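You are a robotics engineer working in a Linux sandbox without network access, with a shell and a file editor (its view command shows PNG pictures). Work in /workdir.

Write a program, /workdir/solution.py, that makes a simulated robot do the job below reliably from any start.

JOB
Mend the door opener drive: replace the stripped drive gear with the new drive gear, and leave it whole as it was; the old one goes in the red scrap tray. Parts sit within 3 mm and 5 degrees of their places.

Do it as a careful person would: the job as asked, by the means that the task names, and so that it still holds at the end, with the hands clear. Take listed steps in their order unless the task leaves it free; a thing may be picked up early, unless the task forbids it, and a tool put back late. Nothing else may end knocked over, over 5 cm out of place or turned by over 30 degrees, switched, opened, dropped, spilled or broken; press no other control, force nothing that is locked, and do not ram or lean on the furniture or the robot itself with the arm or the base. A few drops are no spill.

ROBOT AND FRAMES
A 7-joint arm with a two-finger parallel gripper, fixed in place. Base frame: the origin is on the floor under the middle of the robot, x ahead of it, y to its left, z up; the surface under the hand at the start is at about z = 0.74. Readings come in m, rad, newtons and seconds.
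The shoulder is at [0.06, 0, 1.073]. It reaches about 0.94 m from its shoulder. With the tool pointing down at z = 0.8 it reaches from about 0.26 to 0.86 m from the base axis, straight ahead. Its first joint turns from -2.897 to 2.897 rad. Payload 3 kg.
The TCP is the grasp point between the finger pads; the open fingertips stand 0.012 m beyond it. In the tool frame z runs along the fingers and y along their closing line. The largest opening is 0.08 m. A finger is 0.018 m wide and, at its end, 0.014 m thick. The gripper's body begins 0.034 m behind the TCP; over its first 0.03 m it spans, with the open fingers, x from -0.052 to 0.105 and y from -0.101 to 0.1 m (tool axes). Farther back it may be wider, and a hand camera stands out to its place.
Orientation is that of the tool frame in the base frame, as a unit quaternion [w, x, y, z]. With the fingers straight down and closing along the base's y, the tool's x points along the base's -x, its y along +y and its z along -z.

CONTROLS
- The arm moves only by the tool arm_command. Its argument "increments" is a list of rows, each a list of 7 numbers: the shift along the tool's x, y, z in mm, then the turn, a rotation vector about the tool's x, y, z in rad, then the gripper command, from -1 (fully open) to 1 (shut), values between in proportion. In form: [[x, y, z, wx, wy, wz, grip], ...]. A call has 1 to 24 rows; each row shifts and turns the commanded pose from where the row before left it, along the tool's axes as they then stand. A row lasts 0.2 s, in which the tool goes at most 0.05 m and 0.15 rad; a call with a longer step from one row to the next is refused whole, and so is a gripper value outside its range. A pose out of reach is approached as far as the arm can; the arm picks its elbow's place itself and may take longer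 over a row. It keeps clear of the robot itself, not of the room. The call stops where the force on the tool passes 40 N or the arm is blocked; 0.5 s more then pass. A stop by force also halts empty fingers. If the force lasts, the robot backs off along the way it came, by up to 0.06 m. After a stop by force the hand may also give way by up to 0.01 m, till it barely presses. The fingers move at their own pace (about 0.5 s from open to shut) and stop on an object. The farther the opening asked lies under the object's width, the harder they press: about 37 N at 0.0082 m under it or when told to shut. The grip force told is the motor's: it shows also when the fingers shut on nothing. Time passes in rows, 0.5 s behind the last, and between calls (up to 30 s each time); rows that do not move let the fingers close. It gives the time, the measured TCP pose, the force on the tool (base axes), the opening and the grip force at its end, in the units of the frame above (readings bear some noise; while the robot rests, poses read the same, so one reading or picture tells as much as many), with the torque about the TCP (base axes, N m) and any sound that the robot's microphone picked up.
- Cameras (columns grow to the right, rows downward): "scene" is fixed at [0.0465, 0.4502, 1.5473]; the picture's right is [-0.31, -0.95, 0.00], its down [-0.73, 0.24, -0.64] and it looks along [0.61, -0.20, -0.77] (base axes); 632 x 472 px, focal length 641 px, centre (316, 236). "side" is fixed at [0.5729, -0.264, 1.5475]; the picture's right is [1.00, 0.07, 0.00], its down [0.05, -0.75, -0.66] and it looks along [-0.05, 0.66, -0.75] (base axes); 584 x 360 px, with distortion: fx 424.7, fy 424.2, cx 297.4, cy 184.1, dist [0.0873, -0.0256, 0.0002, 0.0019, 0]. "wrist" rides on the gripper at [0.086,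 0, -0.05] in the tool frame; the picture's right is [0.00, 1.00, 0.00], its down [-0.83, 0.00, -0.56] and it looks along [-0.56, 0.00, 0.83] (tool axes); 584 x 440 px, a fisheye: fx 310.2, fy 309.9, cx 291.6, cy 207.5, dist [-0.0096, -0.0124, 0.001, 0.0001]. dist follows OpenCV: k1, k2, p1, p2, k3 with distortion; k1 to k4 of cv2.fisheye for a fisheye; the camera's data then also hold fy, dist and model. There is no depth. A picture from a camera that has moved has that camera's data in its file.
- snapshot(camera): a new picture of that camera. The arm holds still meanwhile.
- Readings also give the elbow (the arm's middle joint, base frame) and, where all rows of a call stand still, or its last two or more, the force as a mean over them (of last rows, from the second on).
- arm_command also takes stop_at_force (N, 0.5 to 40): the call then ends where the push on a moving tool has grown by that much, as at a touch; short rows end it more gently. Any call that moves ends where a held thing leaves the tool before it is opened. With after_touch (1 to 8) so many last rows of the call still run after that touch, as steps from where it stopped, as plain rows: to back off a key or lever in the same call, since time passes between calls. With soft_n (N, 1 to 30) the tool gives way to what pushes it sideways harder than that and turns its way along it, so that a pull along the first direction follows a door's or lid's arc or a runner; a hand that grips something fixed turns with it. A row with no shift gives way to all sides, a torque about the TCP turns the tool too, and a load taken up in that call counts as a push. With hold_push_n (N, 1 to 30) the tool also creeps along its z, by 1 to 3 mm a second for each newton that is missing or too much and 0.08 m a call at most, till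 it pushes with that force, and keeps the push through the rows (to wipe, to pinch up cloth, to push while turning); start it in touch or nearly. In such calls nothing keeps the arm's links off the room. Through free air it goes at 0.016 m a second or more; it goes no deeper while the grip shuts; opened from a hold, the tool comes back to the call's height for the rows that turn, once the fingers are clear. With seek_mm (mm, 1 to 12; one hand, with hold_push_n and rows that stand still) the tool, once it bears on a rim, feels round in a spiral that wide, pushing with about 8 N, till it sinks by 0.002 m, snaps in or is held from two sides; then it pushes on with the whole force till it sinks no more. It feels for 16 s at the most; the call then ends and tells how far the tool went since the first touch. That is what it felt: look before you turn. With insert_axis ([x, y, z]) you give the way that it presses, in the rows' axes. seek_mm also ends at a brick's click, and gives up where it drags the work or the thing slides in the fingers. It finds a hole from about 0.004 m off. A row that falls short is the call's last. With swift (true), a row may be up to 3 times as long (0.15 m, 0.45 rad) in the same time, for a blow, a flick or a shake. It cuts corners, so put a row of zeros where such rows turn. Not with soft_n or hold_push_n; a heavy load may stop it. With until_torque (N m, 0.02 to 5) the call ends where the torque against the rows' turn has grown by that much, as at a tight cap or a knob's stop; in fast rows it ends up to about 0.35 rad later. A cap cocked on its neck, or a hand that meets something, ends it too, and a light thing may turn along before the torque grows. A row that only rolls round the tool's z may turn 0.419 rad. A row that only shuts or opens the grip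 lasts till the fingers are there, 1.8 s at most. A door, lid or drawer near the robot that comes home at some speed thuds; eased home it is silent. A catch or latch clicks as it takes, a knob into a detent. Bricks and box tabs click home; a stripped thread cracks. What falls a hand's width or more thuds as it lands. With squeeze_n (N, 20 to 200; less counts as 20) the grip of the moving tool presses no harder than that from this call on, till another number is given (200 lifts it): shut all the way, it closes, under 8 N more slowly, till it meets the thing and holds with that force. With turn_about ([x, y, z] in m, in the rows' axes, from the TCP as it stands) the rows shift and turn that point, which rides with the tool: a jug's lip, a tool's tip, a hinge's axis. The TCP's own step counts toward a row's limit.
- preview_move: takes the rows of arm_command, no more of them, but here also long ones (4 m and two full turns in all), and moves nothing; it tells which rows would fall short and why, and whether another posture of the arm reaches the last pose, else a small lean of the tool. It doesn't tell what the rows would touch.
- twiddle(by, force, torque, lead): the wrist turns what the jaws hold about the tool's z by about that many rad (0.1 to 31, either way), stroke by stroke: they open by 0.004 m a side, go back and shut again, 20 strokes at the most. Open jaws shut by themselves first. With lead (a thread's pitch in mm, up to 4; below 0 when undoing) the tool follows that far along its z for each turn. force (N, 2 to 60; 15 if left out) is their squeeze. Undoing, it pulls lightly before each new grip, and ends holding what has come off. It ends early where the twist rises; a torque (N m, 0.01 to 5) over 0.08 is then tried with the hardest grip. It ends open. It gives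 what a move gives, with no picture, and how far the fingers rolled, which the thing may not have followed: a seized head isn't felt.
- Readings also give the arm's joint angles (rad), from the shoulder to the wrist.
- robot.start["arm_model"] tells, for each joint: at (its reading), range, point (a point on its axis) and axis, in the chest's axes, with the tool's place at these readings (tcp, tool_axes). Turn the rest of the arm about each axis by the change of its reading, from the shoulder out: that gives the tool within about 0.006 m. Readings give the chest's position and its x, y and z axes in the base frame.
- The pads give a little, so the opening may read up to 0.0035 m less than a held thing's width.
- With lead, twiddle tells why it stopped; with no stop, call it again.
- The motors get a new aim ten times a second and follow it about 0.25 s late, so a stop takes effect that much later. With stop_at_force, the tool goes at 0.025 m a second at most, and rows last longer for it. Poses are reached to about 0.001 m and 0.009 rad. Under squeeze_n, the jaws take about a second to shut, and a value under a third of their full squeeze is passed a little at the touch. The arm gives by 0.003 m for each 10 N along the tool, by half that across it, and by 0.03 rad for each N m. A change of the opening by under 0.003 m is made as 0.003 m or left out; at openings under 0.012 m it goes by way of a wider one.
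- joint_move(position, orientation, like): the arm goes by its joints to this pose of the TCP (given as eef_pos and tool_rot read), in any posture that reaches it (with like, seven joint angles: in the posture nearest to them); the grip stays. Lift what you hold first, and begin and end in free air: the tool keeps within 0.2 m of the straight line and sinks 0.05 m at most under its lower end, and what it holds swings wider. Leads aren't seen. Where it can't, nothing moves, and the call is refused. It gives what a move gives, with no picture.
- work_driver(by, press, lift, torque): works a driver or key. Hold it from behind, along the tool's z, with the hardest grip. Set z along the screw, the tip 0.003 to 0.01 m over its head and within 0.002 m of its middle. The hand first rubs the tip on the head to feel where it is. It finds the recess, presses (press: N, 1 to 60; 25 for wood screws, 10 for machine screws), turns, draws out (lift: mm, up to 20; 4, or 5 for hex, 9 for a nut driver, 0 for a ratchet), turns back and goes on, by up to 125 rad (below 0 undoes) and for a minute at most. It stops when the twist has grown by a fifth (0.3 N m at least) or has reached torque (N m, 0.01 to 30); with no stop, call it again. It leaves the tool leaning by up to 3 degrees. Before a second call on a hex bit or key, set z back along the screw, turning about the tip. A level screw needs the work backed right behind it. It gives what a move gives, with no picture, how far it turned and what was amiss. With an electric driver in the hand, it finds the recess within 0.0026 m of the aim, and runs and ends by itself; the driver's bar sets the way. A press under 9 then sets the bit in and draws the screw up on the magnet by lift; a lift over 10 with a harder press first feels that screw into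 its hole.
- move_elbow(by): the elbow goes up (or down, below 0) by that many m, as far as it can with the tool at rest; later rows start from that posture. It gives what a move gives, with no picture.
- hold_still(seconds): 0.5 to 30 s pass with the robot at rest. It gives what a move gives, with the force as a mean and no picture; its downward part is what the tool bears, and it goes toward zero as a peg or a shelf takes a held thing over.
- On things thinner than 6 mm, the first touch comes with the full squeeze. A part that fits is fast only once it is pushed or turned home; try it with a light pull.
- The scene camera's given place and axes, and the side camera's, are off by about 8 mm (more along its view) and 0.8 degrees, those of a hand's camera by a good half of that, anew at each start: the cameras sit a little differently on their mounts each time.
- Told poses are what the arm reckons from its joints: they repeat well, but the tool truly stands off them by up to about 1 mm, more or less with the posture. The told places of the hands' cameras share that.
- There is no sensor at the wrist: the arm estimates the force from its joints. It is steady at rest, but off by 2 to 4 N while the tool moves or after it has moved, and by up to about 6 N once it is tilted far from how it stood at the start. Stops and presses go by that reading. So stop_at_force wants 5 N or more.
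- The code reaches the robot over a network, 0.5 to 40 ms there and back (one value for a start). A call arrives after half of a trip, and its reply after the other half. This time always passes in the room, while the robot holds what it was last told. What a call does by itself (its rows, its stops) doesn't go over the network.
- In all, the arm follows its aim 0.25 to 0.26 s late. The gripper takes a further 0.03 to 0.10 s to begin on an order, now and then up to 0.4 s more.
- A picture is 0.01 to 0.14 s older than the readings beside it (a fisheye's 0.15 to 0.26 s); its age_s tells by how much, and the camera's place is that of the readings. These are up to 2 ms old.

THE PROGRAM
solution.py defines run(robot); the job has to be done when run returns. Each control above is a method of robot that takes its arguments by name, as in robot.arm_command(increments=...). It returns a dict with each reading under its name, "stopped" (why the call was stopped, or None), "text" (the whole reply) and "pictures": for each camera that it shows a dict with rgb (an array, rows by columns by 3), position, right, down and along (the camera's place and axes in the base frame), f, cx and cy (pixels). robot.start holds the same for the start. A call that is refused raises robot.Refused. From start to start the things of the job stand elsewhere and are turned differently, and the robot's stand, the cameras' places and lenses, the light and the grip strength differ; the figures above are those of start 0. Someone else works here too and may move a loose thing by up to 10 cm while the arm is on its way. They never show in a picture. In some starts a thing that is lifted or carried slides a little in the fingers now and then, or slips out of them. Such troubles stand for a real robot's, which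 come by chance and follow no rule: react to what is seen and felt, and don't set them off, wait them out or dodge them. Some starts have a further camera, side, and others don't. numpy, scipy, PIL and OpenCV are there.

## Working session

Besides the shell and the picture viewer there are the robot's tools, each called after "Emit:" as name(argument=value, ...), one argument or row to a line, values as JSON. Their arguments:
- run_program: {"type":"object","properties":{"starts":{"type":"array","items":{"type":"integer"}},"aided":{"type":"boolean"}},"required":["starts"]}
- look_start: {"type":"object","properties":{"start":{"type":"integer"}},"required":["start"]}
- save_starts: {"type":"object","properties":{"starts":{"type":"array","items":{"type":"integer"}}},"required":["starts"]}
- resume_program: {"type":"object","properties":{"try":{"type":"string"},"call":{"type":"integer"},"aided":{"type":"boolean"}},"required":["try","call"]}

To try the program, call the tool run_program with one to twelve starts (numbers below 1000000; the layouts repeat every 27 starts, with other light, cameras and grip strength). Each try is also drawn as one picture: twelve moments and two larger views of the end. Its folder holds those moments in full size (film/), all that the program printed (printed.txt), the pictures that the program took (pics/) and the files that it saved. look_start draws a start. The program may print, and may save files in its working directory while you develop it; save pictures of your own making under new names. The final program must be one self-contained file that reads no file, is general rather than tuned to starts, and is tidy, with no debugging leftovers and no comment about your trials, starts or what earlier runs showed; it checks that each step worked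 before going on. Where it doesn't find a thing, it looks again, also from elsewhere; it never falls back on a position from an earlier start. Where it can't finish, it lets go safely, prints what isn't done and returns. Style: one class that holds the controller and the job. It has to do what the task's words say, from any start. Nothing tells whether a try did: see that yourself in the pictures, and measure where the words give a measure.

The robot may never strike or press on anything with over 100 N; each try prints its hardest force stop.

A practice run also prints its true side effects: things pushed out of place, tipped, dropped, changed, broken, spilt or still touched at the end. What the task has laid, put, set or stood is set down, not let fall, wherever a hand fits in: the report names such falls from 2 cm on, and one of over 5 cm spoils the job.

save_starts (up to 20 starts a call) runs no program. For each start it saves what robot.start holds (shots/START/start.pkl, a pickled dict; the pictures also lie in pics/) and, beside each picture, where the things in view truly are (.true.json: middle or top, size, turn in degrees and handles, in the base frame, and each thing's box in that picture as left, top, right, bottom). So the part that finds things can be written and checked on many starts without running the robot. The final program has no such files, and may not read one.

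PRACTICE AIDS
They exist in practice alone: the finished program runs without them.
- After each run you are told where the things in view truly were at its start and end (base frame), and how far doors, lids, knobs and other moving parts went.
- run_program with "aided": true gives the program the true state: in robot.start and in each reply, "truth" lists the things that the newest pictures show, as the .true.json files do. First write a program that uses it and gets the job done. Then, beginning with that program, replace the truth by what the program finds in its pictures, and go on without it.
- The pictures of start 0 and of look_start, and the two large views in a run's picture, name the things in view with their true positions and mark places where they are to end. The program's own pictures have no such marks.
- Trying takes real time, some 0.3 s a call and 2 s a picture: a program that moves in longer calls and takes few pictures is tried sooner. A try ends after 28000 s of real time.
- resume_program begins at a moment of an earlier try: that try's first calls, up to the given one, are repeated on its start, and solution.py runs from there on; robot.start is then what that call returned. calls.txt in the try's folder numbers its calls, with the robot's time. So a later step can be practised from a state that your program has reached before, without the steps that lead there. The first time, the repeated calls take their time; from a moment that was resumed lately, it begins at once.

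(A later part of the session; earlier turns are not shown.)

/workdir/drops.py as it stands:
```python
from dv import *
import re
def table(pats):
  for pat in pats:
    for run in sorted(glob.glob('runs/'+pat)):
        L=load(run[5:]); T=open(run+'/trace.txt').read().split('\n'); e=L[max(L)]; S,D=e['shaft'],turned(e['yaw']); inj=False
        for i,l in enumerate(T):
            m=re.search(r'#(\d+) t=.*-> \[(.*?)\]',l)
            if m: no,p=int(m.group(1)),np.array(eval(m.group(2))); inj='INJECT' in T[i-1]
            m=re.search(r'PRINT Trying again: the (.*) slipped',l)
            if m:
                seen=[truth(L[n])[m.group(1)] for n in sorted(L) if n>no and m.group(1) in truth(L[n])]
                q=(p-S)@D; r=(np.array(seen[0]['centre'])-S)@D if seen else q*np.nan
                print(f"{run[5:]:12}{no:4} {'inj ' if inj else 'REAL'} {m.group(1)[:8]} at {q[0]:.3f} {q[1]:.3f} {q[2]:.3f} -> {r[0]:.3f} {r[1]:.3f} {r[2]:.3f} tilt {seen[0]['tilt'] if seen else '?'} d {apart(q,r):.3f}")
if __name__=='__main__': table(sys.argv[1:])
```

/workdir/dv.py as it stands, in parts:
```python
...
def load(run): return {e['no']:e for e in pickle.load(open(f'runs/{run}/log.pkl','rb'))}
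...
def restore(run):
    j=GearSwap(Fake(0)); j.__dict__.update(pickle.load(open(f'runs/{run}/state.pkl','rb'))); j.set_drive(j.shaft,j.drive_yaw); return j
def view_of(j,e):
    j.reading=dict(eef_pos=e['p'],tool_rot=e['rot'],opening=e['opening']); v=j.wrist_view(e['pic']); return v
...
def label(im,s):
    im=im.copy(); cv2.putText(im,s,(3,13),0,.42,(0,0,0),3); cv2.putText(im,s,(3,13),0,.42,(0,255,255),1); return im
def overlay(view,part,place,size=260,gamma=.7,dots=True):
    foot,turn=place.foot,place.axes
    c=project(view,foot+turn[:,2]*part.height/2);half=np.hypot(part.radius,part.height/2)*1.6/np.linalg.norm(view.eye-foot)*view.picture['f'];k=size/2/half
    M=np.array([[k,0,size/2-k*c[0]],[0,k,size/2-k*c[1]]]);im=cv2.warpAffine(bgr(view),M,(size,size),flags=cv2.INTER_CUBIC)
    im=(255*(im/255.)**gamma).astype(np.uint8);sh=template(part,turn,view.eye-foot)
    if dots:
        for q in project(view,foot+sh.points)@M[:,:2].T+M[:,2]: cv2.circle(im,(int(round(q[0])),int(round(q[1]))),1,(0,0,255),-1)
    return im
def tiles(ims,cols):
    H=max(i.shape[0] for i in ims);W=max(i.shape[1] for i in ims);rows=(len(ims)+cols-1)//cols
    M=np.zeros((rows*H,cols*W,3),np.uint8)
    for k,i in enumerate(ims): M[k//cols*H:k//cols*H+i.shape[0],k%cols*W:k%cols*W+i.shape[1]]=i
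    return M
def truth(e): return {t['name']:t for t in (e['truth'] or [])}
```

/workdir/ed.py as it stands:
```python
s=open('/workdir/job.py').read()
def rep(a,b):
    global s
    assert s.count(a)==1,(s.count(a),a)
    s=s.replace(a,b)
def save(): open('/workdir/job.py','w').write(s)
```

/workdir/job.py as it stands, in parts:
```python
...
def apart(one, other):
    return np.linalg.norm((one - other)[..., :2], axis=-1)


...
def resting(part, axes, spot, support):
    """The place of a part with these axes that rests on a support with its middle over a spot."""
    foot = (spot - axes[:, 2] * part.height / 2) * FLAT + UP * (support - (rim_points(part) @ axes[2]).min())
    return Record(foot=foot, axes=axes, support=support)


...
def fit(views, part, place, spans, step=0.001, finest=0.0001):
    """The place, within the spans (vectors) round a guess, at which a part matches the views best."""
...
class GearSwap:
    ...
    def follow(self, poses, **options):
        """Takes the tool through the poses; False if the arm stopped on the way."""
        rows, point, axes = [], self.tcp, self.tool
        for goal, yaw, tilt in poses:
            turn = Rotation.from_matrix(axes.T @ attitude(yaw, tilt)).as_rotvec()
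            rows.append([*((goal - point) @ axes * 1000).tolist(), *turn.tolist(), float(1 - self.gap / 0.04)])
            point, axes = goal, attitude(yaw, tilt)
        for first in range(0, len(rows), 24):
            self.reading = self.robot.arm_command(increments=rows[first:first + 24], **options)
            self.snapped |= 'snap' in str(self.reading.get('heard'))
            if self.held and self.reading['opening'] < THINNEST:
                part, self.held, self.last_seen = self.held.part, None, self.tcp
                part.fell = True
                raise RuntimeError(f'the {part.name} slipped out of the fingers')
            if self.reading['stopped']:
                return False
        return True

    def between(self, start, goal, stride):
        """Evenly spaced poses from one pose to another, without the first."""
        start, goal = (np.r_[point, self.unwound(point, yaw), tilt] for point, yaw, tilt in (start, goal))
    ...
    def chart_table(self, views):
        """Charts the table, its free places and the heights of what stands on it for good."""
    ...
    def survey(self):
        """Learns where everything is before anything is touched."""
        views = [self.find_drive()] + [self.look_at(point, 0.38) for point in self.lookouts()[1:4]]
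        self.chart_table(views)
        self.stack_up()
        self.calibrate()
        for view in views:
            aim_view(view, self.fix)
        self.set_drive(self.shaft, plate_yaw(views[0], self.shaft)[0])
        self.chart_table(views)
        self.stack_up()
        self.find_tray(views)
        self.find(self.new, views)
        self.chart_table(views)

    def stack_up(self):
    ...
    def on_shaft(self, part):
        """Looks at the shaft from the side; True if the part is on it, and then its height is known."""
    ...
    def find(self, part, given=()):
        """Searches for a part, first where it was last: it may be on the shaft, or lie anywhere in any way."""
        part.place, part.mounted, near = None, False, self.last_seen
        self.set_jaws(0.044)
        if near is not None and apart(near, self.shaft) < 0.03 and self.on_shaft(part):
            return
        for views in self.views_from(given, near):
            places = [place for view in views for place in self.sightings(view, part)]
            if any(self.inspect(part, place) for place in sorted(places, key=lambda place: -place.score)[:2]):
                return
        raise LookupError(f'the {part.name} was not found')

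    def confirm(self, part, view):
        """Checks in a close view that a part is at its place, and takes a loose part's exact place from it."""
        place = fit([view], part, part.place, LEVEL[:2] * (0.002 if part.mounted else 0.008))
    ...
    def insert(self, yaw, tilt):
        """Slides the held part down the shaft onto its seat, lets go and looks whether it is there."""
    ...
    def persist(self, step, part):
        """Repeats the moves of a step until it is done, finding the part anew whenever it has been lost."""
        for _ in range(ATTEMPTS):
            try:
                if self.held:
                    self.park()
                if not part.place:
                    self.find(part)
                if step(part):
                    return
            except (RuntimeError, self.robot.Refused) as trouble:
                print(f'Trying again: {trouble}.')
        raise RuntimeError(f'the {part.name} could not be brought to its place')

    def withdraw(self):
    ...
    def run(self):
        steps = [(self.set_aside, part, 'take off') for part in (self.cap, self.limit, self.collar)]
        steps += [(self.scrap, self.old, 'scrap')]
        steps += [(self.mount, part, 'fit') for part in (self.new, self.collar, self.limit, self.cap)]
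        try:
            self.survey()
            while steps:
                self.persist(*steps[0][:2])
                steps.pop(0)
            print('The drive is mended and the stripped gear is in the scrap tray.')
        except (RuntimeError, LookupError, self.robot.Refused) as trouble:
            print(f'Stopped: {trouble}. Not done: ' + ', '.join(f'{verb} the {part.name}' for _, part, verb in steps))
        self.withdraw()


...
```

Emit:
run_program(
  starts=[17,20,22,24,25,27,28,29,35,11,14,15],
  aided=true,
)

```text
start 17: the program crashed; ended at 0 s after 0 calls; force stops 0; side effects: none; picture: runs/016_start17/film.png
truly, at the start (base frame, m): new drive gear middle [0.295, 0.553, 0.756], turned -148.0 degrees; shaft collar middle [0.46, 0.431, 0.831], turned -45.0 degrees; limit gear middle [0.46, 0.431, 0.849], turned -45.0 degrees; retainer cap middle [0.46, 0.431, 0.869], turned -45.0 degrees; stripped drive gear middle [0.46, 0.431, 0.806], turned -135.0 degrees; red scrap tray top [0.598, 0.199, 0.744], turned -68.0 degrees; scrap tray middle [0.598, 0.199, 0.754], turned -68.0 degrees; leaflet middle [0.742, 0.528, 0.873], turned -30.0 degrees
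truly, at the end (base frame, m): new drive gear middle [0.295, 0.553, 0.756], turned -148.0 degrees; shaft collar middle [0.46, 0.431, 0.831], turned -45.0 degrees; limit gear middle [0.46, 0.431, 0.849], turned -45.0 degrees; retainer cap middle [0.46, 0.431, 0.869], turned -45.0 degrees; stripped drive gear middle [0.46, 0.431, 0.806], turned -135.0 degrees; red scrap tray top [0.598, 0.199, 0.744], turned -68.0 degrees; scrap tray middle [0.598, 0.199, 0.754], turned -68.0 degrees; leaflet middle [0.742, 0.528, 0.873], turned -30.0 degrees
Traceback (most recent call last):
  File "solution.py", line 1, in <module>
    import tracer
ModuleNotFoundError: No module named 'tracer'

start 20: the program crashed; ended at 0 s after 0 calls; force stops 0; side effects: none; picture: runs/016_start20/film.png
truly, at the start (base frame, m): new drive gear middle [0.488, 0.611, 0.756], turned -38.0 degrees; shaft collar middle [0.566, 0.396, 0.831], turned -45.0 degrees; limit gear middle [0.566, 0.396, 0.849], turned -45.0 degrees; retainer cap middle [0.566, 0.396, 0.869], turned -45.0 degrees; stripped drive gear middle [0.566, 0.396, 0.806], turned -135.0 degrees; red scrap tray top [0.745, 0.127, 0.744], turned -76.0 degrees
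truly, at the end (base frame, m): new drive gear middle [0.488, 0.611, 0.756], turned -38.0 degrees; shaft collar middle [0.566, 0.396, 0.831], turned -45.0 degrees; limit gear middle [0.566, 0.396, 0.849], turned -45.0 degrees; retainer cap middle [0.566, 0.396, 0.869], turned -45.0 degrees; stripped drive gear middle [0.566, 0.396, 0.806], turned -135.0 degrees; red scrap tray top [0.745, 0.127, 0.744], turned -76.0 degrees
Traceback (most recent call last):
  File "solution.py", line 1, in <module>
    import tracer
ModuleNotFoundError: No module named 'tracer'

start 22: the program crashed; ended at 0 s after 0 calls; force stops 0; side effects: none; picture: runs/016_start22/film.png
truly, at the start (base frame, m): new drive gear middle [0.321, 0.511, 0.756], turned -33.0 degrees; shaft collar middle [0.495, 0.467, 0.831], turned -45.0 degrees; limit gear middle [0.495, 0.467, 0.849], turned -45.0 degrees; retainer cap middle [0.495, 0.467, 0.869], turned -45.0 degrees; stripped drive gear middle [0.495, 0.467, 0.806], turned -135.0 degrees; red scrap tray top [0.705, 0.269, 0.744], turned -43.0 degrees
truly, at the end (base frame, m): new drive gear middle [0.321, 0.511, 0.756], turned -33.0 degrees; shaft collar middle [0.495, 0.467, 0.831], turned -45.0 degrees; limit gear middle [0.495, 0.467, 0.849], turned -45.0 degrees; retainer cap middle [0.495, 0.467, 0.869], turned -45.0 degrees; stripped drive gear middle [0.495, 0.467, 0.806], turned -135.0 degrees; red scrap tray top [0.705, 0.269, 0.744], turned -43.0 degrees
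Traceback (most recent call last):
  File "solution.py", line 1, in <module>
    import tracer
ModuleNotFoundError: No module named 'tracer'

start 24: the program crashed; ended at 0 s after 0 calls; force stops 0; side effects: none; picture: runs/016_start24/film.png
truly, at the start (base frame, m): new drive gear middle [0.444, 0.459, 0.756], turned 105.0 degrees; shaft collar middle [0.566, 0.396, 0.831], turned -45.0 degrees; limit gear middle [0.566, 0.396, 0.849], turned -45.0 degrees; retainer cap middle [0.566, 0.396, 0.869], turned -45.0 degrees; stripped drive gear middle [0.566, 0.396, 0.806], turned -135.0 degrees; red scrap tray top [0.756, 0.187, 0.744], turned -64.0 degrees
truly, at the end (base frame, m): new drive gear middle [0.444, 0.459, 0.756], turned 105.0 degrees; shaft collar middle [0.566, 0.396, 0.831], turned -45.0 degrees; limit gear middle [0.566, 0.396, 0.849], turned -45.0 degrees; retainer cap middle [0.566, 0.396, 0.869], turned -45.0 degrees; stripped drive gear middle [0.566, 0.396, 0.806], turned -135.0 degrees; red scrap tray top [0.756, 0.187, 0.744], turned -64.0 degrees
Traceback (most recent call last):
  File "solution.py", line 1, in <module>
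    import tracer
ModuleNotFoundError: No module named 'tracer'

start 25: the program crashed; ended at 0 s after 0 calls; force stops 0; side effects: none; picture: runs/016_start25/film.png
truly, at the start (base frame, m): new drive gear middle [0.316, 0.571, 0.756], turned 12.0 degrees; shaft collar middle [0.389, 0.431, 0.831], turned -45.0 degrees; limit gear middle [0.389, 0.431, 0.849], turned -45.0 degrees; retainer cap middle [0.389, 0.431, 0.869], turned -45.0 degrees; stripped drive gear middle [0.389, 0.431, 0.806], turned -135.0 degrees; red scrap tray top [0.661, 0.219, 0.744], turned -47.0 degrees
truly, at the end (base frame, m): new drive gear middle [0.316, 0.571, 0.756], turned 12.0 degrees; shaft collar middle [0.389, 0.431, 0.831], turned -45.0 degrees; limit gear middle [0.389, 0.431, 0.849], turned -45.0 degrees; retainer cap middle [0.389, 0.431, 0.869], turned -45.0 degrees; stripped drive gear middle [0.389, 0.431, 0.806], turned -135.0 degrees; red scrap tray top [0.661, 0.219, 0.744], turned -47.0 degrees
Traceback (most recent call last):
  File "solution.py", line 1, in <module>
    import tracer
ModuleNotFoundError: No module named 'tracer'

start 27: the program crashed; ended at 0 s after 0 calls; force stops 0; side effects: none; picture: runs/016_start27/film.png
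truly, at the start (base frame, m): new drive gear middle [0.52, 0.56, 0.756], turned 30.0 degrees; shaft collar middle [0.495, 0.325, 0.831], turned -45.0 degrees; limit gear middle [0.495, 0.325, 0.849], turned -45.0 degrees; retainer cap middle [0.495, 0.325, 0.869], turned -45.0 degrees; stripped drive gear middle [0.495, 0.325, 0.806], turned -135.0 degrees; red scrap tray top [0.688, 0.13, 0.744], turned -54.0 degrees
truly, at the end (base frame, m): new drive gear middle [0.52, 0.56, 0.756], turned 30.0 degrees; shaft collar middle [0.495, 0.325, 0.831], turned -45.0 degrees; limit gear middle [0.495, 0.325, 0.849], turned -45.0 degrees; retainer cap middle [0.495, 0.325, 0.869], turned -45.0 degrees; stripped drive gear middle [0.495, 0.325, 0.806], turned -135.0 degrees; red scrap tray top [0.688, 0.13, 0.744], turned -54.0 degrees
Traceback (most recent call last):
  File "solution.py", line 1, in <module>
    import tracer
ModuleNotFoundError: No module named 'tracer'

start 28: the program crashed; ended at 0 s after 0 calls; force stops 0; side effects: none; picture: runs/016_start28/film.png
truly, at the start (base frame, m): new drive gear middle [0.425, 0.734, 0.756], turned -157.0 degrees; shaft collar middle [0.53, 0.502, 0.831], turned -45.0 degrees; limit gear middle [0.53, 0.502, 0.849], turned -45.0 degrees; retainer cap middle [0.53, 0.502, 0.869], turned -45.0 degrees; stripped drive gear middle [0.53, 0.502, 0.806], turned -135.0 degrees; red scrap tray top [0.731, 0.228, 0.744], turned -23.0 degrees
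truly, at the end (base frame, m): new drive gear middle [0.425, 0.734, 0.756], turned -157.0 degrees; shaft collar middle [0.53, 0.502, 0.831], turned -45.0 degrees; limit gear middle [0.53, 0.502, 0.849], turned -45.0 degrees; retainer cap middle [0.53, 0.502, 0.869], turned -45.0 degrees; stripped drive gear middle [0.53, 0.502, 0.806], turned -135.0 degrees; red scrap tray top [0.731, 0.228, 0.744], turned -23.0 degrees
Traceback (most recent call last):
  File "solution.py", line 1, in <module>
    import tracer
ModuleNotFoundError: No module named 'tracer'

start 29: the program crashed; ended at 0 s after 0 calls; force stops 0; side effects: none; picture: runs/016_start29/film.png
truly, at the start (base frame, m): new drive gear middle [0.393, 0.642, 0.756], turned 93.0 degrees; shaft collar middle [0.495, 0.396, 0.831], turned -45.0 degrees; limit gear middle [0.495, 0.396, 0.849], turned -45.0 degrees; retainer cap middle [0.495, 0.396, 0.869], turned -45.0 degrees; stripped drive gear middle [0.495, 0.396, 0.806], turned -135.0 degrees; red scrap tray top [0.684, 0.145, 0.744], turned -51.0 degrees
truly, at the end (base frame, m): new drive gear middle [0.393, 0.642, 0.756], turned 93.0 degrees; shaft collar middle [0.495, 0.396, 0.831], turned -45.0 degrees; limit gear middle [0.495, 0.396, 0.849], turned -45.0 degrees; retainer cap middle [0.495, 0.396, 0.869], turned -45.0 degrees; stripped drive gear middle [0.495, 0.396, 0.806], turned -135.0 degrees; red scrap tray top [0.684, 0.145, 0.744], turned -51.0 degrees
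Traceback (most recent call last):
  File "solution.py", line 1, in <module>
    import tracer
ModuleNotFoundError: No module named 'tracer'

start 35: the program crashed; ended at 0 s after 0 calls; force stops 0; side effects: none; picture: runs/016_start35/film.png
truly, at the start (base frame, m): new drive gear middle [0.441, 0.443, 0.756], turned 107.0 degrees; shaft collar middle [0.566, 0.396, 0.831], turned -45.0 degrees; limit gear middle [0.566, 0.396, 0.849], turned -45.0 degrees; retainer cap middle [0.566, 0.396, 0.869], turned -45.0 degrees; stripped drive gear middle [0.566, 0.396, 0.806], turned -135.0 degrees; red scrap tray top [0.778, 0.142, 0.744], turned -38.0 degrees
truly, at the end (base frame, m): new drive gear middle [0.441, 0.443, 0.756], turned 107.0 degrees; shaft collar middle [0.566, 0.396, 0.831], turned -45.0 degrees; limit gear middle [0.566, 0.396, 0.849], turned -45.0 degrees; retainer cap middle [0.566, 0.396, 0.869], turned -45.0 degrees; stripped drive gear middle [0.566, 0.396, 0.806], turned -135.0 degrees; red scrap tray top [0.778, 0.142, 0.744], turned -38.0 degrees
Traceback (most recent call last):
  File "solution.py", line 1, in <module>
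    import tracer
ModuleNotFoundError: No module named 'tracer'

start 11: the program crashed; ended at 0 s after 0 calls; force stops 0; side effects: none; picture: runs/016_start11/film.png
truly, at the start (base frame, m): new drive gear middle [0.483, 0.327, 0.756], turned -19.0 degrees; shaft collar middle [0.566, 0.396, 0.831], turned -45.0 degrees; limit gear middle [0.566, 0.396, 0.849], turned -45.0 degrees; retainer cap middle [0.566, 0.396, 0.869], turned -45.0 degrees; stripped drive gear middle [0.566, 0.396, 0.806], turned -135.0 degrees; red scrap tray top [0.674, 0.144, 0.744], turned -46.0 degrees
truly, at the end (base frame, m): new drive gear middle [0.483, 0.327, 0.756], turned -19.0 degrees; shaft collar middle [0.566, 0.396, 0.831], turned -45.0 degrees; limit gear middle [0.566, 0.396, 0.849], turned -45.0 degrees; retainer cap middle [0.566, 0.396, 0.869], turned -45.0 degrees; stripped drive gear middle [0.566, 0.396, 0.806], turned -135.0 degrees; red scrap tray top [0.674, 0.144, 0.744], turned -46.0 degrees
Traceback (most recent call last):
  File "solution.py", line 1, in <module>
    import tracer
ModuleNotFoundError: No module named 'tracer'

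start 14: the program crashed; ended at 0 s after 0 calls; force stops 0; side effects: none; picture: runs/016_start14/film.png
truly, at the start (base frame, m): new drive gear middle [0.424, 0.465, 0.756], turned -154.0 degrees; shaft collar middle [0.566, 0.396, 0.831], turned -45.0 degrees; limit gear middle [0.566, 0.396, 0.849], turned -45.0 degrees; retainer cap middle [0.566, 0.396, 0.869], turned -45.0 degrees; stripped drive gear middle [0.566, 0.396, 0.806], turned -135.0 degrees; red scrap tray top [0.801, 0.242, 0.744], turned -42.0 degrees
truly, at the end (base frame, m): new drive gear middle [0.424, 0.465, 0.756], turned -154.0 degrees; shaft collar middle [0.566, 0.396, 0.831], turned -45.0 degrees; limit gear middle [0.566, 0.396, 0.849], turned -45.0 degrees; retainer cap middle [0.566, 0.396, 0.869], turned -45.0 degrees; stripped drive gear middle [0.566, 0.396, 0.806], turned -135.0 degrees; red scrap tray top [0.801, 0.242, 0.744], turned -42.0 degrees
Traceback (most recent call last):
  File "solution.py", line 1, in <module>
    import tracer
ModuleNotFoundError: No module named 'tracer'

start 15: the program crashed; ended at 0 s after 0 calls; force stops 0; side effects: none; picture: runs/016_start15/film.png
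truly, at the start (base frame, m): new drive gear middle [0.34, 0.609, 0.756], turned -29.0 degrees; shaft collar middle [0.53, 0.502, 0.831], turned -45.0 degrees; limit gear middle [0.53, 0.502, 0.849], turned -45.0 degrees; retainer cap middle [0.53, 0.502, 0.869], turned -45.0 degrees; stripped drive gear middle [0.53, 0.502, 0.806], turned -135.0 degrees; red scrap tray top [0.764, 0.3, 0.744], turned -52.0 degrees
truly, at the end (base frame, m): new drive gear middle [0.34, 0.609, 0.756], turned -29.0 degrees; shaft collar middle [0.53, 0.502, 0.831], turned -45.0 degrees; limit gear middle [0.53, 0.502, 0.849], turned -45.0 degrees; retainer cap middle [0.53, 0.502, 0.869], turned -45.0 degrees; stripped drive gear middle [0.53, 0.502, 0.806], turned -135.0 degrees; red scrap tray top [0.764, 0.3, 0.744], turned -52.0 degrees
Traceback (most recent call last):
  File "solution.py", line 1, in <module>
    import tracer
ModuleNotFoundError: No module named 'tracer'
```

```bash
cd /workdir && ls runs/015_start11; cat runs/015_start11/solution.py 2>/dev/null; rm -rf runs/016_*; cat > solution.py <<'E'
import sys
sys.path.insert(0, '/workdir')
import tracer
def run(robot): tracer.run(robot)
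E
```

```text
calls.txt
film
film.png
log.pkl
pics
printed.txt
solution.py
state.pkl
trace.txt
import sys; sys.path.insert(0,'/workdir')
import tracer
def run(robot): tracer.run(robot,drop=0.3,most=5)
```

Emit:
run_program(
  starts=[17,20,22,24,25,29,35,11],
  aided=true,
)

```text
start 17: the program ran to its end; ended at 295 s after 160 calls; force stops 0; side effects: none; picture: runs/017_start17/film.png
truly, at the start (base frame, m): new drive gear middle [0.295, 0.553, 0.756], turned -148.0 degrees; shaft collar middle [0.46, 0.431, 0.831], turned -45.0 degrees; limit gear middle [0.46, 0.431, 0.849], turned -45.0 degrees; retainer cap middle [0.46, 0.431, 0.869], turned -45.0 degrees; stripped drive gear middle [0.46, 0.431, 0.806], turned -135.0 degrees; red scrap tray top [0.598, 0.199, 0.744], turned -68.0 degrees; scrap tray middle [0.598, 0.199, 0.754], turned -68.0 degrees; leaflet middle [0.742, 0.528, 0.873], turned -30.0 degrees
truly, at the end (base frame, m): new drive gear middle [0.46, 0.432, 0.806], turned -136.0 degrees; shaft collar middle [0.459, 0.432, 0.831], turned -45.0 degrees; limit gear middle [0.46, 0.431, 0.849], turned -45.0 degrees; retainer cap middle [0.46, 0.431, 0.869], turned -46.0 degrees; stripped drive gear middle [0.594, 0.204, 0.76], turned 91.0 degrees; red scrap tray top [0.598, 0.199, 0.744], turned -68.0 degrees; leaflet middle [0.742, 0.528, 0.873], turned -30.0 degrees; scrap tray middle [0.598, 0.199, 0.754], turned -68.0 degrees
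The drive is mended and the stripped gear is in the scrap tr

start 20: the program ran to its end; ended at 311 s after 172 calls; force stops 0; side effects: none; picture: runs/017_start20/film.png
truly, at the start (base frame, m): new drive gear middle [0.488, 0.611, 0.756], turned -38.0 degrees; shaft collar middle [0.566, 0.396, 0.831], turned -45.0 degrees; limit gear middle [0.566, 0.396, 0.849], turned -45.0 degrees; retainer cap middle [0.566, 0.396, 0.869], turned -45.0 degrees; stripped drive gear middle [0.566, 0.396, 0.806], turned -135.0 degrees; red scrap tray top [0.745, 0.127, 0.744], turned -76.0 degrees
truly, at the end (base frame, m): new drive gear middle [0.566, 0.396, 0.806], turned -134.0 degrees; shaft collar middle [0.565, 0.396, 0.831], turned -45.0 degrees; limit gear middle [0.566, 0.396, 0.849], turned -45.0 degrees; retainer cap middle [0.566, 0.396, 0.869], turned -44.0 degrees; stripped drive gear middle [0.745, 0.126, 0.76], turned -140.0 degrees; red scrap tray top [0.745, 0.127, 0.744], turned -76.0 degrees; leaflet middle [0.83, 0.512, 0.873], turned -35.0 degrees; scrap tray middle [0.745, 0.127, 0.754], turned -76.0 degrees
The drive is mended and the stripped gear is in the scrap tr

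start 22: the program ran to its end; ended at 348 s after 185 calls; force stops 0; side effects: none; picture: runs/017_start22/film.png
truly, at the start (base frame, m): new drive gear middle [0.321, 0.511, 0.756], turned -33.0 degrees; shaft collar middle [0.495, 0.467, 0.831], turned -45.0 degrees; limit gear middle [0.495, 0.467, 0.849], turned -45.0 degrees; retainer cap middle [0.495, 0.467, 0.869], turned -45.0 degrees; stripped drive gear middle [0.495, 0.467, 0.806], turned -135.0 degrees; red scrap tray top [0.705, 0.269, 0.744], turned -43.0 degrees
truly, at the end (base frame, m): new drive gear middle [0.495, 0.467, 0.806], turned -136.0 degrees; shaft collar middle [0.496, 0.467, 0.831], turned -45.0 degrees; limit gear middle [0.495, 0.467, 0.849], turned -45.0 degrees; retainer cap middle [0.495, 0.467, 0.869], turned -45.0 degrees; stripped drive gear middle [0.704, 0.269, 0.76], turned 53.0 degrees; red scrap tray top [0.705, 0.269, 0.744], turned -43.0 degrees; leaflet middle [0.722, 0.665, 0.873], turned -25.0 degrees; scrap tray middle [0.705, 0.269, 0.754], turned -43.0 degrees
The drive is mended and the stripped gear is in the scrap tr

start 24: the program ran to its end; ended at 315 s after 164 calls; force stops 0; side effects: none; picture: runs/017_start24/film.png
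truly, at the start (base frame, m): new drive gear middle [0.444, 0.459, 0.756], turned 105.0 degrees; shaft collar middle [0.566, 0.396, 0.831], turned -45.0 degrees; limit gear middle [0.566, 0.396, 0.849], turned -45.0 degrees; retainer cap middle [0.566, 0.396, 0.869], turned -45.0 degrees; stripped drive gear middle [0.566, 0.396, 0.806], turned -135.0 degrees; red scrap tray top [0.756, 0.187, 0.744], turned -64.0 degrees
truly, at the end (base frame, m): new drive gear middle [0.566, 0.396, 0.806], turned -136.0 degrees; shaft collar middle [0.566, 0.396, 0.831], turned -45.0 degrees; limit gear middle [0.566, 0.396, 0.849], turned -45.0 degrees; retainer cap middle [0.566, 0.396, 0.869], turned -45.0 degrees; stripped drive gear middle [0.756, 0.186, 0.76], turned 35.0 degrees; red scrap tray top [0.756, 0.187, 0.744], turned -64.0 degrees; leaflet middle [0.722, 0.589, 0.873], turned -35.0 degrees; scrap tray middle [0.756, 0.187, 0.754], turned -64.0 degrees
The drive is mended and the stripped gear is in the scrap tr

start 25: the program ran to its end; ended at 324 s after 169 calls; force stops 0; side effects: none; picture: runs/017_start25/film.png
truly, at the start (base frame, m): new drive gear middle [0.316, 0.571, 0.756], turned 12.0 degrees; shaft collar middle [0.389, 0.431, 0.831], turned -45.0 degrees; limit gear middle [0.389, 0.431, 0.849], turned -45.0 degrees; retainer cap middle [0.389, 0.431, 0.869], turned -45.0 degrees; stripped drive gear middle [0.389, 0.431, 0.806], turned -135.0 degrees; red scrap tray top [0.661, 0.219, 0.744], turned -47.0 degrees
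truly, at the end (base frame, m): new drive gear middle [0.389, 0.431, 0.806], turned -136.0 degrees; shaft collar middle [0.389, 0.431, 0.831], turned -45.0 degrees; limit gear middle [0.389, 0.431, 0.849], turned -45.0 degrees; retainer cap middle [0.389, 0.431, 0.869], turned -45.0 degrees; stripped drive gear middle [0.659, 0.224, 0.76], turned -140.0 degrees; red scrap tray top [0.661, 0.219, 0.744], turned -47.0 degrees; leaflet middle [0.514, 0.665, 0.873], turned -57.0 degrees; scrap tray middle [0.661, 0.219, 0.754], turned -47.0 degrees
The drive is mended and the stripped gear is in the scrap tr

start 29: the program ran to its end; ended at 327 s after 176 calls; force stops 0; side effects: none; picture: runs/017_start29/film.png
truly, at the start (base frame, m): new drive gear middle [0.393, 0.642, 0.756], turned 93.0 degrees; shaft collar middle [0.495, 0.396, 0.831], turned -45.0 degrees; limit gear middle [0.495, 0.396, 0.849], turned -45.0 degrees; retainer cap middle [0.495, 0.396, 0.869], turned -45.0 degrees; stripped drive gear middle [0.495, 0.396, 0.806], turned -135.0 degrees; red scrap tray top [0.684, 0.145, 0.744], turned -51.0 degrees
truly, at the end (base frame, m): new drive gear middle [0.495, 0.396, 0.806], turned -134.0 degrees; shaft collar middle [0.495, 0.396, 0.831], turned -45.0 degrees; limit gear middle [0.495, 0.396, 0.849], turned -45.0 degrees; retainer cap middle [0.495, 0.396, 0.869], turned -45.0 degrees; stripped drive gear middle [0.68, 0.152, 0.76], turned -147.0 degrees; red scrap tray top [0.684, 0.145, 0.744], turned -51.0 degrees; leaflet middle [0.742, 0.524, 0.873], turned -27.0 degrees; scrap tray middle [0.684, 0.145, 0.754], turned -51.0 degrees
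The drive is mended and the stripped gear is in the scrap tr

start 35: the program ran to its end; ended at 321 s after 169 calls; force stops 0; side effects: none; picture: runs/017_start35/film.png
truly, at the start (base frame, m): new drive gear middle [0.441, 0.443, 0.756], turned 107.0 degrees; shaft collar middle [0.566, 0.396, 0.831], turned -45.0 degrees; limit gear middle [0.566, 0.396, 0.849], turned -45.0 degrees; retainer cap middle [0.566, 0.396, 0.869], turned -45.0 degrees; stripped drive gear middle [0.566, 0.396, 0.806], turned -135.0 degrees; red scrap tray top [0.778, 0.142, 0.744], turned -38.0 degrees
truly, at the end (base frame, m): new drive gear middle [0.566, 0.396, 0.806], turned -135.0 degrees; shaft collar middle [0.566, 0.396, 0.831], turned -46.0 degrees; limit gear middle [0.566, 0.396, 0.849], turned -45.0 degrees; retainer cap middle [0.566, 0.396, 0.869], turned -45.0 degrees; stripped drive gear middle [0.777, 0.139, 0.76], turned -139.0 degrees; red scrap tray top [0.778, 0.142, 0.744], turned -38.0 degrees; leaflet middle [0.646, 0.595, 0.873], turned -38.0 degrees; scrap tray middle [0.778, 0.142, 0.754], turned -38.0 degrees
The drive is mended and the stripped gear is in the scrap tr

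start 11: the program ran to its end; ended at 346 s after 183 calls; force stops 0; side effects: none; picture: runs/017_start11/film.png
truly, at the start (base frame, m): new drive gear middle [0.483, 0.327, 0.756], turned -19.0 degrees; shaft collar middle [0.566, 0.396, 0.831], turned -45.0 degrees; limit gear middle [0.566, 0.396, 0.849], turned -45.0 degrees; retainer cap middle [0.566, 0.396, 0.869], turned -45.0 degrees; stripped drive gear middle [0.566, 0.396, 0.806], turned -135.0 degrees; red scrap tray top [0.674, 0.144, 0.744], turned -46.0 degrees
truly, at the end (base frame, m): new drive gear middle [0.566, 0.396, 0.806], turned -136.0 degrees; shaft collar middle [0.566, 0.396, 0.831], turned -45.0 degrees; limit gear middle [0.565, 0.396, 0.849], turned -45.0 degrees; retainer cap middle [0.566, 0.396, 0.869], turned -46.0 degrees; stripped drive gear middle [0.674, 0.144, 0.76], turned 93.0 degrees; red scrap tray top [0.674, 0.144, 0.744], turned -46.0 degrees; leaflet middle [0.756, 0.596, 0.873], turned -31.0 degrees; scrap tray middle [0.674, 0.144, 0.754], turned -46.0 degrees
The drive is mended and the stripped gear is in the scrap tr
```

```bash
cd /workdir && python tr.py '017*' | cut -c1-600; python drops.py '01[1-7]*' | grep REAL; cp job.py solution.py
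```

```text
017_start11  0.69) 
  mount:new@83 restage 
  mount:retainer@159 [182: DONE] cpu 15
017_start17  0.72) 
  mount:retainer@136 [159: DONE] cpu 14
017_start20  0.65) 
  mount:retainer@145 [171: DONE] cpu 14
017_start22  0.69) 
  mount:new@86 restage 
  mount:retainer@153 [155: cap is not where it was.] find insp+@162(0.340 0.671 L0 740 0.91) [184: DONE] cpu 17
017_start24  0.71) 
  mount:new@80 restage 
  mount:retainer@144 [163: DONE] cpu 15
017_start25  0.66) 
  mount:new@81 restage 
  mount:retainer@145 [168: DONE] cpu 15
017_start29  0.65) 
  mount:new@89 restage 
  mount:retainer@155 [175: DONE] cpu 15
017_start35  0.69) 
  mount:new@81 restage 
  mount:retainer@146 [168: DONE] cpu 15Traceback (most recent call last):
  File "/workdir/drops.py", line 15, in <module>
    if __name__=='__main__': table(sys.argv[1:])
                             ~~~~~^^^^^^^^^^^^^^
  File "/workdir/drops.py", line 6, in table
    L=load(run[5:]); T=open(run+'/trace.txt').read().split('\n'); e=L[max(L)]; S,D=e['shaft'],turned(e['yaw']); inj=False
                                                                      ~~~^^^
ValueError: max() iterable argument is empty
```

Emit:
run_program(
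  starts=[100,101,102,103],
)

```text
start 100: the program ran to its end; ended at 316 s after 163 calls; force stops 0; side effects: none; picture: runs/018_start100/film.png
truly, at the start (base frame, m): new drive gear middle [0.324, 0.652, 0.756], turned -144.0 degrees; shaft collar middle [0.566, 0.467, 0.831], turned -45.0 degrees; limit gear middle [0.566, 0.467, 0.849], turned -45.0 degrees; retainer cap middle [0.566, 0.467, 0.869], turned -45.0 degrees; stripped drive gear middle [0.566, 0.467, 0.806], turned -135.0 degrees; red scrap tray top [0.725, 0.206, 0.744], turned -7.0 degrees; scrap tray middle [0.725, 0.206, 0.754], turned -7.0 degrees
truly, at the end (base frame, m): new drive gear middle [0.566, 0.466, 0.806], turned -136.0 degrees; shaft collar middle [0.566, 0.467, 0.831], turned -45.0 degrees; limit gear middle [0.566, 0.467, 0.849], turned -47.0 degrees; retainer cap middle [0.566, 0.467, 0.869], turned -45.0 degrees; stripped drive gear middle [0.721, 0.211, 0.76], turned -132.0 degrees; red scrap tray top [0.725, 0.206, 0.744], turned -7.0 degrees; leaflet middle [0.71, 0.63, 0.873], turned -33.0 degrees; scrap tray middle [0.725, 0.206, 0.754], turned -7.0 degrees
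Trying again: the limit gear is not where it was.
The drive is mended and the stripped gear is in the scrap tray.

start 101: the program ran to its end; ended at 300 s after 162 calls; force stops 0; side effects: none; picture: runs/018_start101/film.png
truly, at the start (base frame, m): new drive gear middle [0.488, 0.611, 0.756], turned -38.0 degrees; shaft collar middle [0.566, 0.396, 0.831], turned -45.0 degrees; limit gear middle [0.566, 0.396, 0.849], turned -45.0 degrees; retainer cap middle [0.566, 0.396, 0.869], turned -45.0 degrees; stripped drive gear middle [0.566, 0.396, 0.806], turned -135.0 degrees; red scrap tray top [0.745, 0.127, 0.744], turned -76.0 degrees
truly, at the end (base frame, m): new drive gear middle [0.566, 0.395, 0.806], turned -134.0 degrees; shaft collar middle [0.566, 0.396, 0.831], turned -45.0 degrees; limit gear middle [0.566, 0.396, 0.849], turned -45.0 degrees; retainer cap middle [0.566, 0.396, 0.869], turned -45.0 degrees; stripped drive gear middle [0.744, 0.126, 0.76], turned -140.0 degrees; red scrap tray top [0.745, 0.127, 0.744], turned -76.0 degrees; leaflet middle [0.83, 0.512, 0.873], turned -35.0 degrees; scrap tray middle [0.745, 0.127, 0.754], turned -76.0 degrees
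The drive is mended and the stripped gear is in the scrap tray.

start 102: the program ran to its end; ended at 335 s after 180 calls; force stops 0; side effects: none; picture: runs/018_start102/film.png
truly, at the start (base frame, m): new drive gear middle [0.44, 0.736, 0.756], turned 87.0 degrees; shaft collar middle [0.46, 0.431, 0.831], turned -45.0 degrees; limit gear middle [0.46, 0.431, 0.849], turned -45.0 degrees; retainer cap middle [0.46, 0.431, 0.869], turned -45.0 degrees; stripped drive gear middle [0.46, 0.431, 0.806], turned -135.0 degrees; red scrap tray top [0.68, 0.175, 0.744], turned -36.0 degrees
truly, at the end (base frame, m): new drive gear middle [0.46, 0.431, 0.806], turned -135.0 degrees; limit gear middle [0.46, 0.432, 0.849], turned -44.0 degrees; retainer cap middle [0.46, 0.431, 0.869], turned -45.0 degrees; stripped drive gear middle [0.68, 0.175, 0.76], turned -144.0 degrees; red scrap tray top [0.681, 0.175, 0.744], turned -36.0 degrees; leaflet middle [0.731, 0.598, 0.873], turned -40.0 degrees; scrap tray middle [0.681, 0.175, 0.754], turned -36.0 degrees
The drive is mended and the stripped gear is in the scrap tray.

start 103: the program ran to its end; ended at 333 s after 177 calls; force stops 0; side effects: none; picture: runs/018_start103/film.png
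truly, at the start (base frame, m): new drive gear middle [0.321, 0.511, 0.756], turned -33.0 degrees; shaft collar middle [0.495, 0.467, 0.831], turned -45.0 degrees; limit gear middle [0.495, 0.467, 0.849], turned -45.0 degrees; retainer cap middle [0.495, 0.467, 0.869], turned -45.0 degrees; stripped drive gear middle [0.495, 0.467, 0.806], turned -135.0 degrees; red scrap tray top [0.705, 0.269, 0.744], turned -43.0 degrees
truly, at the end (base frame, m): new drive gear middle [0.495, 0.466, 0.806], turned -135.0 degrees; shaft collar middle [0.495, 0.466, 0.831], turned -45.0 degrees; limit gear middle [0.495, 0.466, 0.849], turned -95.0 degrees; retainer cap middle [0.495, 0.467, 0.869], turned -45.0 degrees; stripped drive gear middle [0.706, 0.266, 0.76], turned 52.0 degrees; red scrap tray top [0.705, 0.269, 0.744], turned -43.0 degrees; leaflet middle [0.722, 0.665, 0.873], turned -25.0 degrees; scrap tray middle [0.705, 0.269, 0.754], turned -43.0 degrees
Trying again: the limit gear is not where it was.
The drive is mended and the stripped gear is in the scrap tray.
```

View /workdir/runs/018_start102/film.png

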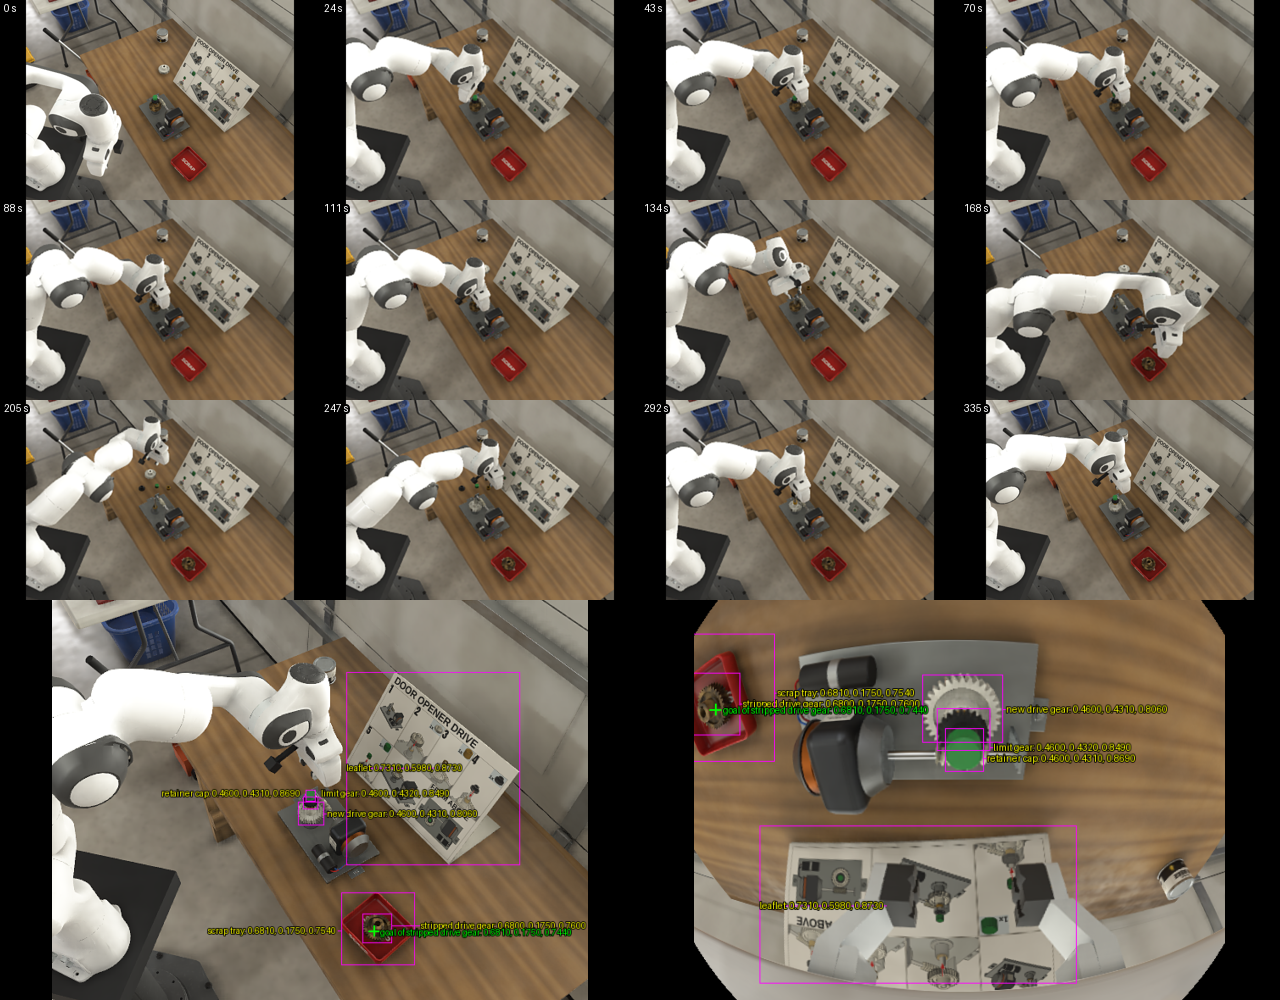

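```bash
cd /workdir && cat > o16.py <<'E'
from dv import *
ims=[]
for d in sorted(glob.glob('runs/01[4-7]_*')):
    run=d[5:]; L=load(run); j=restore(run); j.held=None; got=set()
    for n,e in L.items():
        t=truth(e).get('limit gear')
        if not t: continue
        c=np.array(t['centre'])
        if np.linalg.norm(np.array(e['pic']['position'])-c)>.17 or t.get('tilt',0)>2 or e['opening']<.022: continue
        kind='table' if abs(c[2]-.75)<.002 else 'shaft' if abs(c[2]-.849)<.002 and e['tag'].endswith('on_shaft') else None
        if not kind or kind in got: continue
        got.add(kind); v=view_of(j,e); g=j.limit
        p=fit([v],g,resting(g,LEVEL,c,c[2]-.01),LEVEL[:2]*.002)
        if len(ims)<12 and (run[-1] in '579' ): ims.append(label(overlay(v,g,p,300,.55,False),f"{run} {n} {t['yaw']}"))
cv2.imwrite('v/a.png',tiles(ims,4))
print(t)
E
python o16.py; python drops.py '01[2-7]*' | grep REAL; ls runs/018_start102 runs/018_start102/pics | head -30
```

```text
{'name': 'limit gear', 'centre': [0.566, 0.396, 0.849], 'size': [0.033, 0.033, 0.02], 'yaw': -45.0, 'tilt': 0, 'foot_top_z': [0.839, 0.859]}
013_start2    78 REAL stripped at 0.156 -0.087 0.856 -> 0.131 -0.102 0.756 tilt 0 d 0.029
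013_start21   77 REAL stripped at -0.004 -0.001 0.898 -> 0.000 -0.000 0.806 tilt 0 d 0.005
013_start4    61 REAL shaft co at -0.152 0.057 0.801 -> -0.132 0.050 0.748 tilt 0 d 0.021
014_start6   150 REAL limit ge at -0.080 0.029 0.855 -> -0.119 0.044 0.754 tilt 116 d 0.042
014_start8   184 REAL limit ge at -0.065 -0.020 0.871 -> -0.265 -0.421 0.010 tilt 0 d 0.449
runs/018_start102:
calls.txt
film
film.png
pics
printed.txt
solution.py

runs/018_start102/pics:
000_scene.json
000_scene.png
000_side.json
000_side.png
000_wrist.json
000_wrist.png
002_wrist.json
002_wrist.png
005_wrist.json
005_wrist.png
007_wrist.json
007_wrist.png
011_wrist.json
011_wrist.png
013_wrist.json
013_wrist.png
016_wrist.json
016_wrist.png
020_wrist.json
020_wrist.png
022_wrist.json
```

View /workdir/v/a.png

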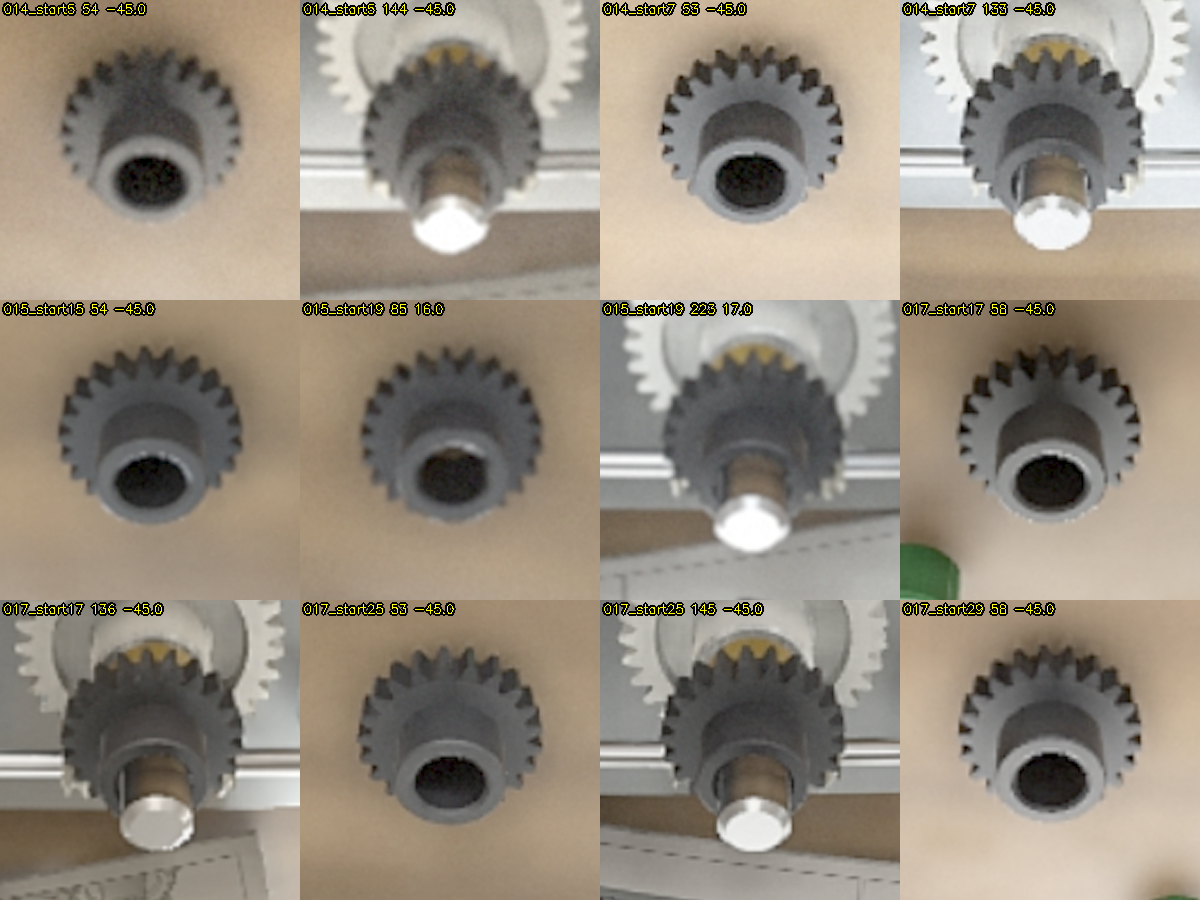

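```bash
cd /workdir && cp job.py job_018.py && cat > e1.py <<'E'
from ed import *
rep('''        if near is not None and apart(near, self.shaft) < 0.03 and self.on_shaft(part):
            return
''','''        if near is not None and apart(near, self.shaft) < 0.03 and self.on_shaft(part):
            return True
''')
rep('''[:2]):
                return
        raise LookupError(f'the {part.name} was not found')
''','''[:2]):
                return True
        return False
''')
rep('''        self.find(self.new, views)
        self.chart_table(views)
''','''        if not self.find(self.new, views):
            raise RuntimeError(f'the {self.new.name} was not found')
        self.chart_table(views)
''')
rep('''                if not part.place:
                    self.find(part)
                if step(part):
                    return
''','''                if not part.place and not self.find(part):
                    break
                if step(part):
                    return
''')
rep('''        raise RuntimeError(f'the {part.name} could not be brought to its place')
''','''        raise RuntimeError(f'the {part.name} ' + ('could not be brought to its place' if part.place else 'is lost'))
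''')
rep('''        except (RuntimeError, LookupError, self.robot.Refused) as trouble:''','''        except (RuntimeError, self.robot.Refused) as trouble:''')
save()
E
python e1.py && cat > solution.py <<'E'
import sys
sys.path.insert(0, '/workdir')
import tracer
def run(robot): tracer.run(robot,drop=0.35,most=5)
E
```

```text
(no output)
```

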